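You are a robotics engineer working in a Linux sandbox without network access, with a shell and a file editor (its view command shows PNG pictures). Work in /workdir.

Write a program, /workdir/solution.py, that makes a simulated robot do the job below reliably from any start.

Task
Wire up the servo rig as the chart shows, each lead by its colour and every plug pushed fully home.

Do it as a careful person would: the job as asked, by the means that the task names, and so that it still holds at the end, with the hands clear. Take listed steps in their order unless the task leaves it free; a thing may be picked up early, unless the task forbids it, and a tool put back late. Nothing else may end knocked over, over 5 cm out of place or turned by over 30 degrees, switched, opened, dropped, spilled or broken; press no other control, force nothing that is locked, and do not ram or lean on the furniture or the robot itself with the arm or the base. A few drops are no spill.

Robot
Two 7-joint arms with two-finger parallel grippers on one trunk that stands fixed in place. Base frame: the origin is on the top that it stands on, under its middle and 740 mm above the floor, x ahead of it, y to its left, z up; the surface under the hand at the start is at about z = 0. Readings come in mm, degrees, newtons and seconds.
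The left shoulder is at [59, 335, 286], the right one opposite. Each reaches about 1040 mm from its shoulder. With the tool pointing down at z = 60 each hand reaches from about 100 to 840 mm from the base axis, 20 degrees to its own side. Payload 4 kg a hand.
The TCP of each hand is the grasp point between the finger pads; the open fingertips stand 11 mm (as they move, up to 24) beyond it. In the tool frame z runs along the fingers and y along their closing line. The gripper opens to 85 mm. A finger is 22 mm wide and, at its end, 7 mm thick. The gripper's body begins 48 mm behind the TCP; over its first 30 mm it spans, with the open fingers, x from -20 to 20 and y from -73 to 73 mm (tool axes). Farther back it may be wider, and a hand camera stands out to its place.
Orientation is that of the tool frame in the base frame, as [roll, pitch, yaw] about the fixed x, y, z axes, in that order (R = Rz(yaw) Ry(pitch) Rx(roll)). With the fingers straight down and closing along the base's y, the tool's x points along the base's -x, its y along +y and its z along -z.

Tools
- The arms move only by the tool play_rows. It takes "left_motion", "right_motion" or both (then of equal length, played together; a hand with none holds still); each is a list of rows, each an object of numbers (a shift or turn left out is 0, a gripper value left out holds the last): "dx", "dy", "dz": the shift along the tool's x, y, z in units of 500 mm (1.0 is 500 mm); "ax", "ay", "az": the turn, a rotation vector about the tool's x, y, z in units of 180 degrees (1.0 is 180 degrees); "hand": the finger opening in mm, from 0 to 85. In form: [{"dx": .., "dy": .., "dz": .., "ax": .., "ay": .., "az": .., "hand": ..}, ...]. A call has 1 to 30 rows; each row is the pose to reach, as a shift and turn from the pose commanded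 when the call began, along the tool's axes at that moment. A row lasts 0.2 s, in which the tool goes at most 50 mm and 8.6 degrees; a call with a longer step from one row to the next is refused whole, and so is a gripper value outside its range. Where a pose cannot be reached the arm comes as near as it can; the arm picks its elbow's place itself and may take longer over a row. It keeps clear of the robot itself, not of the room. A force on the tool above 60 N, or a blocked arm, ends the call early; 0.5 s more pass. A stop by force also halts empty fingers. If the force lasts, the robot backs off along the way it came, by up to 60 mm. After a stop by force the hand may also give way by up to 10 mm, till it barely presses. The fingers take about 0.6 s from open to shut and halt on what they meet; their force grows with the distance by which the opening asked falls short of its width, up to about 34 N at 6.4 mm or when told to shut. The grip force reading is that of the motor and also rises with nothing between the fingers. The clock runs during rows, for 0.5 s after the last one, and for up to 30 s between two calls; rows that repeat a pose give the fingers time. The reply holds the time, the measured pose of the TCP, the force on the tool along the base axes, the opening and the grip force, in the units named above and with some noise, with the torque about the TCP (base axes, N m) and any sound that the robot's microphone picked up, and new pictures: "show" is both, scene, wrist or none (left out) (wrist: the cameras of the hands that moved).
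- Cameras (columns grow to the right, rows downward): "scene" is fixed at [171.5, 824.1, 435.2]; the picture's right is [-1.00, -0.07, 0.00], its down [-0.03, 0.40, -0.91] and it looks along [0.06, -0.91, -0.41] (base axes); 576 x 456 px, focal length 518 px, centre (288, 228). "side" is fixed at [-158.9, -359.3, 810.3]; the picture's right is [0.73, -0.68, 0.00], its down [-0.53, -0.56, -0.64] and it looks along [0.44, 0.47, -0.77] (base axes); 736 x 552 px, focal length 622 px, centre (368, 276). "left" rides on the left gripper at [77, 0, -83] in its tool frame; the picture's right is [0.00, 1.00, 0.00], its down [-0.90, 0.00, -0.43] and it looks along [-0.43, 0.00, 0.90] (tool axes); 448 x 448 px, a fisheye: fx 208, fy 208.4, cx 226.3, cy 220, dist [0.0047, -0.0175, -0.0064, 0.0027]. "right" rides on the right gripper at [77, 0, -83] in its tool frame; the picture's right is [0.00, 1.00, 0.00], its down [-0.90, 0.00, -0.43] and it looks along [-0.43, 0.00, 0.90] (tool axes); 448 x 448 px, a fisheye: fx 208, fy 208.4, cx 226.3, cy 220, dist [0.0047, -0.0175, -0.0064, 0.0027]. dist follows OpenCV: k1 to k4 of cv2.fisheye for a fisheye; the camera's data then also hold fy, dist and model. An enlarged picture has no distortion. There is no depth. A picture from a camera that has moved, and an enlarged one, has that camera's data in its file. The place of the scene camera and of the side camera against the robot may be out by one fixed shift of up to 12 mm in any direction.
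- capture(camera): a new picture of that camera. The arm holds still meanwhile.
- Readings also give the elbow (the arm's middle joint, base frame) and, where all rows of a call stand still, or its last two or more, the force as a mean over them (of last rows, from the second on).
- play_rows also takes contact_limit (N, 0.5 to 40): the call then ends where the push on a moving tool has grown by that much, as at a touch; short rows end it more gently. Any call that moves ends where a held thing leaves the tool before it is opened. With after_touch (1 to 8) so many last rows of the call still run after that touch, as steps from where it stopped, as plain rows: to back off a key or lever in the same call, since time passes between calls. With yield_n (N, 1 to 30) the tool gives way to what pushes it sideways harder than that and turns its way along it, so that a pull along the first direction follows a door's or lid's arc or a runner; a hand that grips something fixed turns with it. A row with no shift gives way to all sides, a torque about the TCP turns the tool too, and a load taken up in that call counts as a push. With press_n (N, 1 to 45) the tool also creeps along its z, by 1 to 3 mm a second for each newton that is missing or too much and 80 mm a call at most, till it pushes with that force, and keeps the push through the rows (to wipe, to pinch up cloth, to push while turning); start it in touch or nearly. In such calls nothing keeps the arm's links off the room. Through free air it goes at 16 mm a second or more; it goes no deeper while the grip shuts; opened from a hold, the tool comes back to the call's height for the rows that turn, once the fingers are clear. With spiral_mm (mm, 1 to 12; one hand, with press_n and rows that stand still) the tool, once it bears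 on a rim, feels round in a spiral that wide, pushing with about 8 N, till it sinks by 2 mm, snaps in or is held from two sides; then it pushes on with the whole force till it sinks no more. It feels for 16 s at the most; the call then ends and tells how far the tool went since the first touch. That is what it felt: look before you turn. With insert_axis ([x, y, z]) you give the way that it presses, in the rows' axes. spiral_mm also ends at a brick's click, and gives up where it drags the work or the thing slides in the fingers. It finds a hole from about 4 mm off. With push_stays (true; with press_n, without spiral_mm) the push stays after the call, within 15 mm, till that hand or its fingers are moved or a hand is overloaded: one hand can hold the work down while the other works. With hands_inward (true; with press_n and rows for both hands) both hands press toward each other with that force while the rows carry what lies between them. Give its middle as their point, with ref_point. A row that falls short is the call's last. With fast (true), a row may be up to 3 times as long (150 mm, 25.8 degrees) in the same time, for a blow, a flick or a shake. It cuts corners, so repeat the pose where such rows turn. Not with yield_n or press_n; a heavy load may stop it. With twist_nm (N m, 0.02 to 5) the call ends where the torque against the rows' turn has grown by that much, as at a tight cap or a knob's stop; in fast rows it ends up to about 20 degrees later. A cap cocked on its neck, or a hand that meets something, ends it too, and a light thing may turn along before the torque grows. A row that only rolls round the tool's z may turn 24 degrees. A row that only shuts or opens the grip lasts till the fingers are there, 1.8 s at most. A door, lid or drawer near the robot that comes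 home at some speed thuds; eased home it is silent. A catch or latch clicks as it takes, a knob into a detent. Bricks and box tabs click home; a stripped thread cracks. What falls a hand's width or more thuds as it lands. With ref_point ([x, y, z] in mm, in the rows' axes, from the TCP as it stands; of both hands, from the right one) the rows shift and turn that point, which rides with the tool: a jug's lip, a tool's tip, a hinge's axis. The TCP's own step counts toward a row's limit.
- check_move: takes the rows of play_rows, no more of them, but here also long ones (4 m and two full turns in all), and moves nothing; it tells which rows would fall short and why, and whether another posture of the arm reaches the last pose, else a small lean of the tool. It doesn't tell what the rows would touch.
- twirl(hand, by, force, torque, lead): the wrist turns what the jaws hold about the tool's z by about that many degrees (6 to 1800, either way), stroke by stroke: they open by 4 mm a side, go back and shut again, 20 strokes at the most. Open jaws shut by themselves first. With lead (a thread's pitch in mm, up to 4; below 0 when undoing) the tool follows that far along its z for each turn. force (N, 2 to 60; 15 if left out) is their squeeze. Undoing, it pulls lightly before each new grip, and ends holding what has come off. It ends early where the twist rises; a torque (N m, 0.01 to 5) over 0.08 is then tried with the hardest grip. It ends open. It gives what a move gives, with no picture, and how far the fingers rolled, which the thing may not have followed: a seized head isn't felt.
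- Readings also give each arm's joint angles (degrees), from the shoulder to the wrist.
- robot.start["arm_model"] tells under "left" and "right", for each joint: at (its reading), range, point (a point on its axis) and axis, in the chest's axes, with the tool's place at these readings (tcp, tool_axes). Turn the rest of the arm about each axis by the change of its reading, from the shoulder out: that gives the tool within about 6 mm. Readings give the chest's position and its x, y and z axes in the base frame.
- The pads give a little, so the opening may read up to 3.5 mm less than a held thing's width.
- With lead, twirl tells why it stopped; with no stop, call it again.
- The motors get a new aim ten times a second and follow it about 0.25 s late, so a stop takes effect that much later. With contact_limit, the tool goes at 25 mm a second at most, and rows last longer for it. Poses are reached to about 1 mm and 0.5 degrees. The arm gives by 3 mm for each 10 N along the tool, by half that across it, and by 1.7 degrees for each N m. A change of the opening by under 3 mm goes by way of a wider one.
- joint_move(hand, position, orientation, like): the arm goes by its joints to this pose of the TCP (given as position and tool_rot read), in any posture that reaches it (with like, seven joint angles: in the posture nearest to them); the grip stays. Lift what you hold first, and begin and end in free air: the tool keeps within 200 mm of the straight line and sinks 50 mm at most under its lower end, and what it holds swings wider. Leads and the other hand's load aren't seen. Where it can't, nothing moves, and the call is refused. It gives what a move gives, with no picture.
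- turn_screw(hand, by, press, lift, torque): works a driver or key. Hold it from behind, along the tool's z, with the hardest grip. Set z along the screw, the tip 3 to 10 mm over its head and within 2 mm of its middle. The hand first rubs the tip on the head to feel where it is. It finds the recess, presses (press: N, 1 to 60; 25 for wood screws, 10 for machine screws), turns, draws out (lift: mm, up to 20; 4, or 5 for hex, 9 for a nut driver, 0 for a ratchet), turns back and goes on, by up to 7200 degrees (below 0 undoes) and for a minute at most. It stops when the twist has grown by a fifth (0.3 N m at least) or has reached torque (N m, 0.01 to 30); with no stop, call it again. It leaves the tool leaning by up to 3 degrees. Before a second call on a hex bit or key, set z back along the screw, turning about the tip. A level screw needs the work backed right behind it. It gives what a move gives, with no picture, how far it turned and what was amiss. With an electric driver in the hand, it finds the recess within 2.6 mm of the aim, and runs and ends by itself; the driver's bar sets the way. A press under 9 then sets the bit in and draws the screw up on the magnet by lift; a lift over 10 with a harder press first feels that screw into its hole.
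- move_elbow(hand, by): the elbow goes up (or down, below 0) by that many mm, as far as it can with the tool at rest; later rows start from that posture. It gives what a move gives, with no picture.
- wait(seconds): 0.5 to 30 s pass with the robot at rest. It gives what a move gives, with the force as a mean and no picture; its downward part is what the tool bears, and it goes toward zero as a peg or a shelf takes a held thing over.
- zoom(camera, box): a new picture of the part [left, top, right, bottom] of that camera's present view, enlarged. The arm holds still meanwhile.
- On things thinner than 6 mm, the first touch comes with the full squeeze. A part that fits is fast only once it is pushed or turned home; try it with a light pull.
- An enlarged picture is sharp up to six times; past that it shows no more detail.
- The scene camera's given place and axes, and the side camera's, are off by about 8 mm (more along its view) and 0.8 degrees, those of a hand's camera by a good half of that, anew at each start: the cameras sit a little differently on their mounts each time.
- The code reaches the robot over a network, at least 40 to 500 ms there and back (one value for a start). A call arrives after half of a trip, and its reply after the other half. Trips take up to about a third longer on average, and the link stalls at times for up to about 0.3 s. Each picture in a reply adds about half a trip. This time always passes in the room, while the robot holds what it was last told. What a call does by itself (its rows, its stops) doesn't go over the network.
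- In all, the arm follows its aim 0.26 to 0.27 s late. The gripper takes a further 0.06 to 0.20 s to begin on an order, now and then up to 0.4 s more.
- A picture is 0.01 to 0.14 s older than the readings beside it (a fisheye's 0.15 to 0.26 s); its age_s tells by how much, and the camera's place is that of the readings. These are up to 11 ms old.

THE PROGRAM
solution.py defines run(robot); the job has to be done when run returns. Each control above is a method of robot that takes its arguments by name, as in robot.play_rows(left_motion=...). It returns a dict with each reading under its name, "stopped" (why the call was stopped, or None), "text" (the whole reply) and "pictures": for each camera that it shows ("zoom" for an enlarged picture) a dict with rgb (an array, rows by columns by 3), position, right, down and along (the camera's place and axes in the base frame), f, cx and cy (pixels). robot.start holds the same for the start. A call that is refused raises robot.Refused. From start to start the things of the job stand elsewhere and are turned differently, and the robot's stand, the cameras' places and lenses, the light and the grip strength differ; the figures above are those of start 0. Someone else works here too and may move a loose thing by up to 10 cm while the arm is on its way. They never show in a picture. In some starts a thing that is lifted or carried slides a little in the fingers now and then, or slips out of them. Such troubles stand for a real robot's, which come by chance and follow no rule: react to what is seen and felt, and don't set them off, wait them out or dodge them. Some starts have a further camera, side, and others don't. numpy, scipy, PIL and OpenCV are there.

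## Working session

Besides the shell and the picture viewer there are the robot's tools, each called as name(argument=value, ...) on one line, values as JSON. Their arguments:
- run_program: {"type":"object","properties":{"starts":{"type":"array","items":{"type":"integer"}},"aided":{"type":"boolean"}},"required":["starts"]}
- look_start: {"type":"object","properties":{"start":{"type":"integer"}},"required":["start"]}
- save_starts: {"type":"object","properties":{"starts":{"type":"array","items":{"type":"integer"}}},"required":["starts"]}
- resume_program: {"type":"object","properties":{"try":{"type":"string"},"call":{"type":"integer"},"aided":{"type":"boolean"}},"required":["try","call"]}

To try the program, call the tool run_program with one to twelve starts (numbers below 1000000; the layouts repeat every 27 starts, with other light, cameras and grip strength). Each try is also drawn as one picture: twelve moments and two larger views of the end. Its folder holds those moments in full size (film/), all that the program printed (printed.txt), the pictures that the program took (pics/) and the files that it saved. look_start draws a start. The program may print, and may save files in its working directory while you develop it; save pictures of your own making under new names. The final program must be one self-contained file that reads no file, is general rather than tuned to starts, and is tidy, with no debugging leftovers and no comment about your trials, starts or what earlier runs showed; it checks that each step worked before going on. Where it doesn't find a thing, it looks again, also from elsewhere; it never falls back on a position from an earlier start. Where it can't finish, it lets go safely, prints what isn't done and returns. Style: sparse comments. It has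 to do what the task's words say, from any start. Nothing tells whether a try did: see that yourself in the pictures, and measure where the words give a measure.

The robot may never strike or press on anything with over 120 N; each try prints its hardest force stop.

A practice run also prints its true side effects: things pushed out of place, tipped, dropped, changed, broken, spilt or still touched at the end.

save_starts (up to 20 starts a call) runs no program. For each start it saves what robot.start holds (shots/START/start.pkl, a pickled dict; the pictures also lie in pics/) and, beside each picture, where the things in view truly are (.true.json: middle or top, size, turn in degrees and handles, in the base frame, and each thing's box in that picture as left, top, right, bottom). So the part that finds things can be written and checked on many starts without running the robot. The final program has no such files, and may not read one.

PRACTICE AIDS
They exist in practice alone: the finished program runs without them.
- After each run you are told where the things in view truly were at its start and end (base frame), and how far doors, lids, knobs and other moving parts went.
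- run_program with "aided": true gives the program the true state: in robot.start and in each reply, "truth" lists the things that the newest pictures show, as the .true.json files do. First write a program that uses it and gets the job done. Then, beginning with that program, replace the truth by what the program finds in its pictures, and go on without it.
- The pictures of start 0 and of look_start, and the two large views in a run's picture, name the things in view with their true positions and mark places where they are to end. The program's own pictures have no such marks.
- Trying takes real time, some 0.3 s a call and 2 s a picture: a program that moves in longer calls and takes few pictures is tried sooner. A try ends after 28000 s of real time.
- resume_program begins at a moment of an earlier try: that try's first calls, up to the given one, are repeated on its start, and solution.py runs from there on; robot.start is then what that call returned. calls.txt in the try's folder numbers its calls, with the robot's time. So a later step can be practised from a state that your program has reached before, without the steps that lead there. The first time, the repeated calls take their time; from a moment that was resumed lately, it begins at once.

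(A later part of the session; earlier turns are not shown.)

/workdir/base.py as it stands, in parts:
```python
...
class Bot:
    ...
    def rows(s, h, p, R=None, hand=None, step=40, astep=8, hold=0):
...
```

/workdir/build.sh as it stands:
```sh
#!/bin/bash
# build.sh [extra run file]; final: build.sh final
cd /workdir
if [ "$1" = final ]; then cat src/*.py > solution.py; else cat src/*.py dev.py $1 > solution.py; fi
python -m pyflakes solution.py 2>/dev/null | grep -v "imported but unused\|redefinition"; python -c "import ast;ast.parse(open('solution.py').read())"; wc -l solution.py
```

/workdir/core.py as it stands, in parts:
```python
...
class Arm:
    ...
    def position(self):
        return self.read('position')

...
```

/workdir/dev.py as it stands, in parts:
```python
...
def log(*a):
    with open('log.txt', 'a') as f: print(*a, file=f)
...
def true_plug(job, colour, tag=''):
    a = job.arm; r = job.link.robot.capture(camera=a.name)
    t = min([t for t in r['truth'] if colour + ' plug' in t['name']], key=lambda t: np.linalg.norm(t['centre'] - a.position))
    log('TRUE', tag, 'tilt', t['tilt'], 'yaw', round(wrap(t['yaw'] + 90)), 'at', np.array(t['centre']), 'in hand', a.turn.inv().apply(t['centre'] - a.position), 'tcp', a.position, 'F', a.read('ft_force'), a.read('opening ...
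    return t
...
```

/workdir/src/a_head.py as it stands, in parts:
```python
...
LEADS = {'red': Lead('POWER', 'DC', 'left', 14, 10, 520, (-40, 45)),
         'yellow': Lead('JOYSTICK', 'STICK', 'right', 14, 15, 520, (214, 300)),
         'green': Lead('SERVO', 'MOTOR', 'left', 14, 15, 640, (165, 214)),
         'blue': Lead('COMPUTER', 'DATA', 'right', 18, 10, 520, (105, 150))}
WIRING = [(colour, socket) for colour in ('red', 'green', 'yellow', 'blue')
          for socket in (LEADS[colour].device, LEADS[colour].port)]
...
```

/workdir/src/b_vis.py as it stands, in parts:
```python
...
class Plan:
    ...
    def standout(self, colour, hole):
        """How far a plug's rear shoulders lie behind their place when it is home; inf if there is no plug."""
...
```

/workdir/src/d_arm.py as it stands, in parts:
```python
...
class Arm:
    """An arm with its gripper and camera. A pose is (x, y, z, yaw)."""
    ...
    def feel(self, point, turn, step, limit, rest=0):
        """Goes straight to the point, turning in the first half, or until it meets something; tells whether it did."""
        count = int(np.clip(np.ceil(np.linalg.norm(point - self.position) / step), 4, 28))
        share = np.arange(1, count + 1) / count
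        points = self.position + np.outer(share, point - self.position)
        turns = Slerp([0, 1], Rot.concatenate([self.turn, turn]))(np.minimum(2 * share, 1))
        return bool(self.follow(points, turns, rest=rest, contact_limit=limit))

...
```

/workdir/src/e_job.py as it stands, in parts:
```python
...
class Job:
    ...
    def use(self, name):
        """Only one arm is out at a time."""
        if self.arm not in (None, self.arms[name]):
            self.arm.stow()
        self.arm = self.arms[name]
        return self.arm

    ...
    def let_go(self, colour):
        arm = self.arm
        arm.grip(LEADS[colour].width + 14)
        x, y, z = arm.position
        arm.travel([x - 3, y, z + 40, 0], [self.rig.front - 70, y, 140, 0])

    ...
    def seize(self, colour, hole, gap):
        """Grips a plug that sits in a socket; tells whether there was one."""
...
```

resume_program(try="029_start72407", call=280, aided=true)

```text
start 72407: the program ran to its end; ended at 825 s after 201 calls; force stops 0; side effects: none; picture: runs/030_start72407/film.png
truly, at the start (base frame, mm): red lead middle [204.0, -246.0, 3.0]; red plug middle [250.0, -105.0, 7.0], turned -27.0 degrees; red plug middle [289.0, -125.0, 7.0], turned -27.0 degrees; yellow lead middle [302.0, 319.0, 4.0]; yellow plug middle [216.0, 185.0, 7.0], turned 153.0 degrees; yellow plug middle [271.0, 179.0, 7.0], turned 150.0 degrees; green lead middle [370.0, -177.0, 3.0]; green plug middle [348.0, 2.0, 7.0], turned 0.0 degrees; green plug middle [392.0, 2.0, 7.0], turned 0.0 degrees; blue lead middle [352.0, 266.0, 3.0]; blue plug middle [364.0, 118.0, 7.0], turned -169.0 degrees; blue plug middle [406.0, 128.0, 7.0], turned -168.0 degrees; wiring chart middle [641.0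, -26.0, 161.0], turned -90.0 degrees; purple t-shirt middle [617.0, 550.0, 345.0]
truly, at the end (base frame, mm): red lead middle [287.0, 192.0, 8.0]; red plug middle [396.0, 261.0, 9.0], turned 75.0 degrees; red plug middle [420.0, 123.0, 7.0], turned 61.0 degrees; yellow lead middle [265.0, -87.0, 5.0]; yellow plug middle [434.0, -160.0, 30.0], turned -90.0 degrees; yellow plug middle [370.0, 41.0, 7.0], turned -74.0 degrees; green lead middle [305.0, 183.0, 11.0]; green plug middle [433.0, 350.0, 30.0], turned -90.0 degrees; green plug middle [433.0, -5.0, 30.0], turned 90.0 degrees; blue lead middle [275.0, -133.0, 7.0]; blue plug middle [431.0, -275.0, 30.0], turned -90.0 degrees; blue plug middle [343.0, 68.0, 7.0], turned -52.0 degrees; purple t-shirt middle [617.0, 550.0, 345.0]
DATA False
JOYSTICK True
STICK False
COMPUTER True
DC False
MOTOR False
POWER False
[('red', 'POWER'), ('red', 'DC'), ('yellow', 'STICK'), ('blue', 'DATA')]
```

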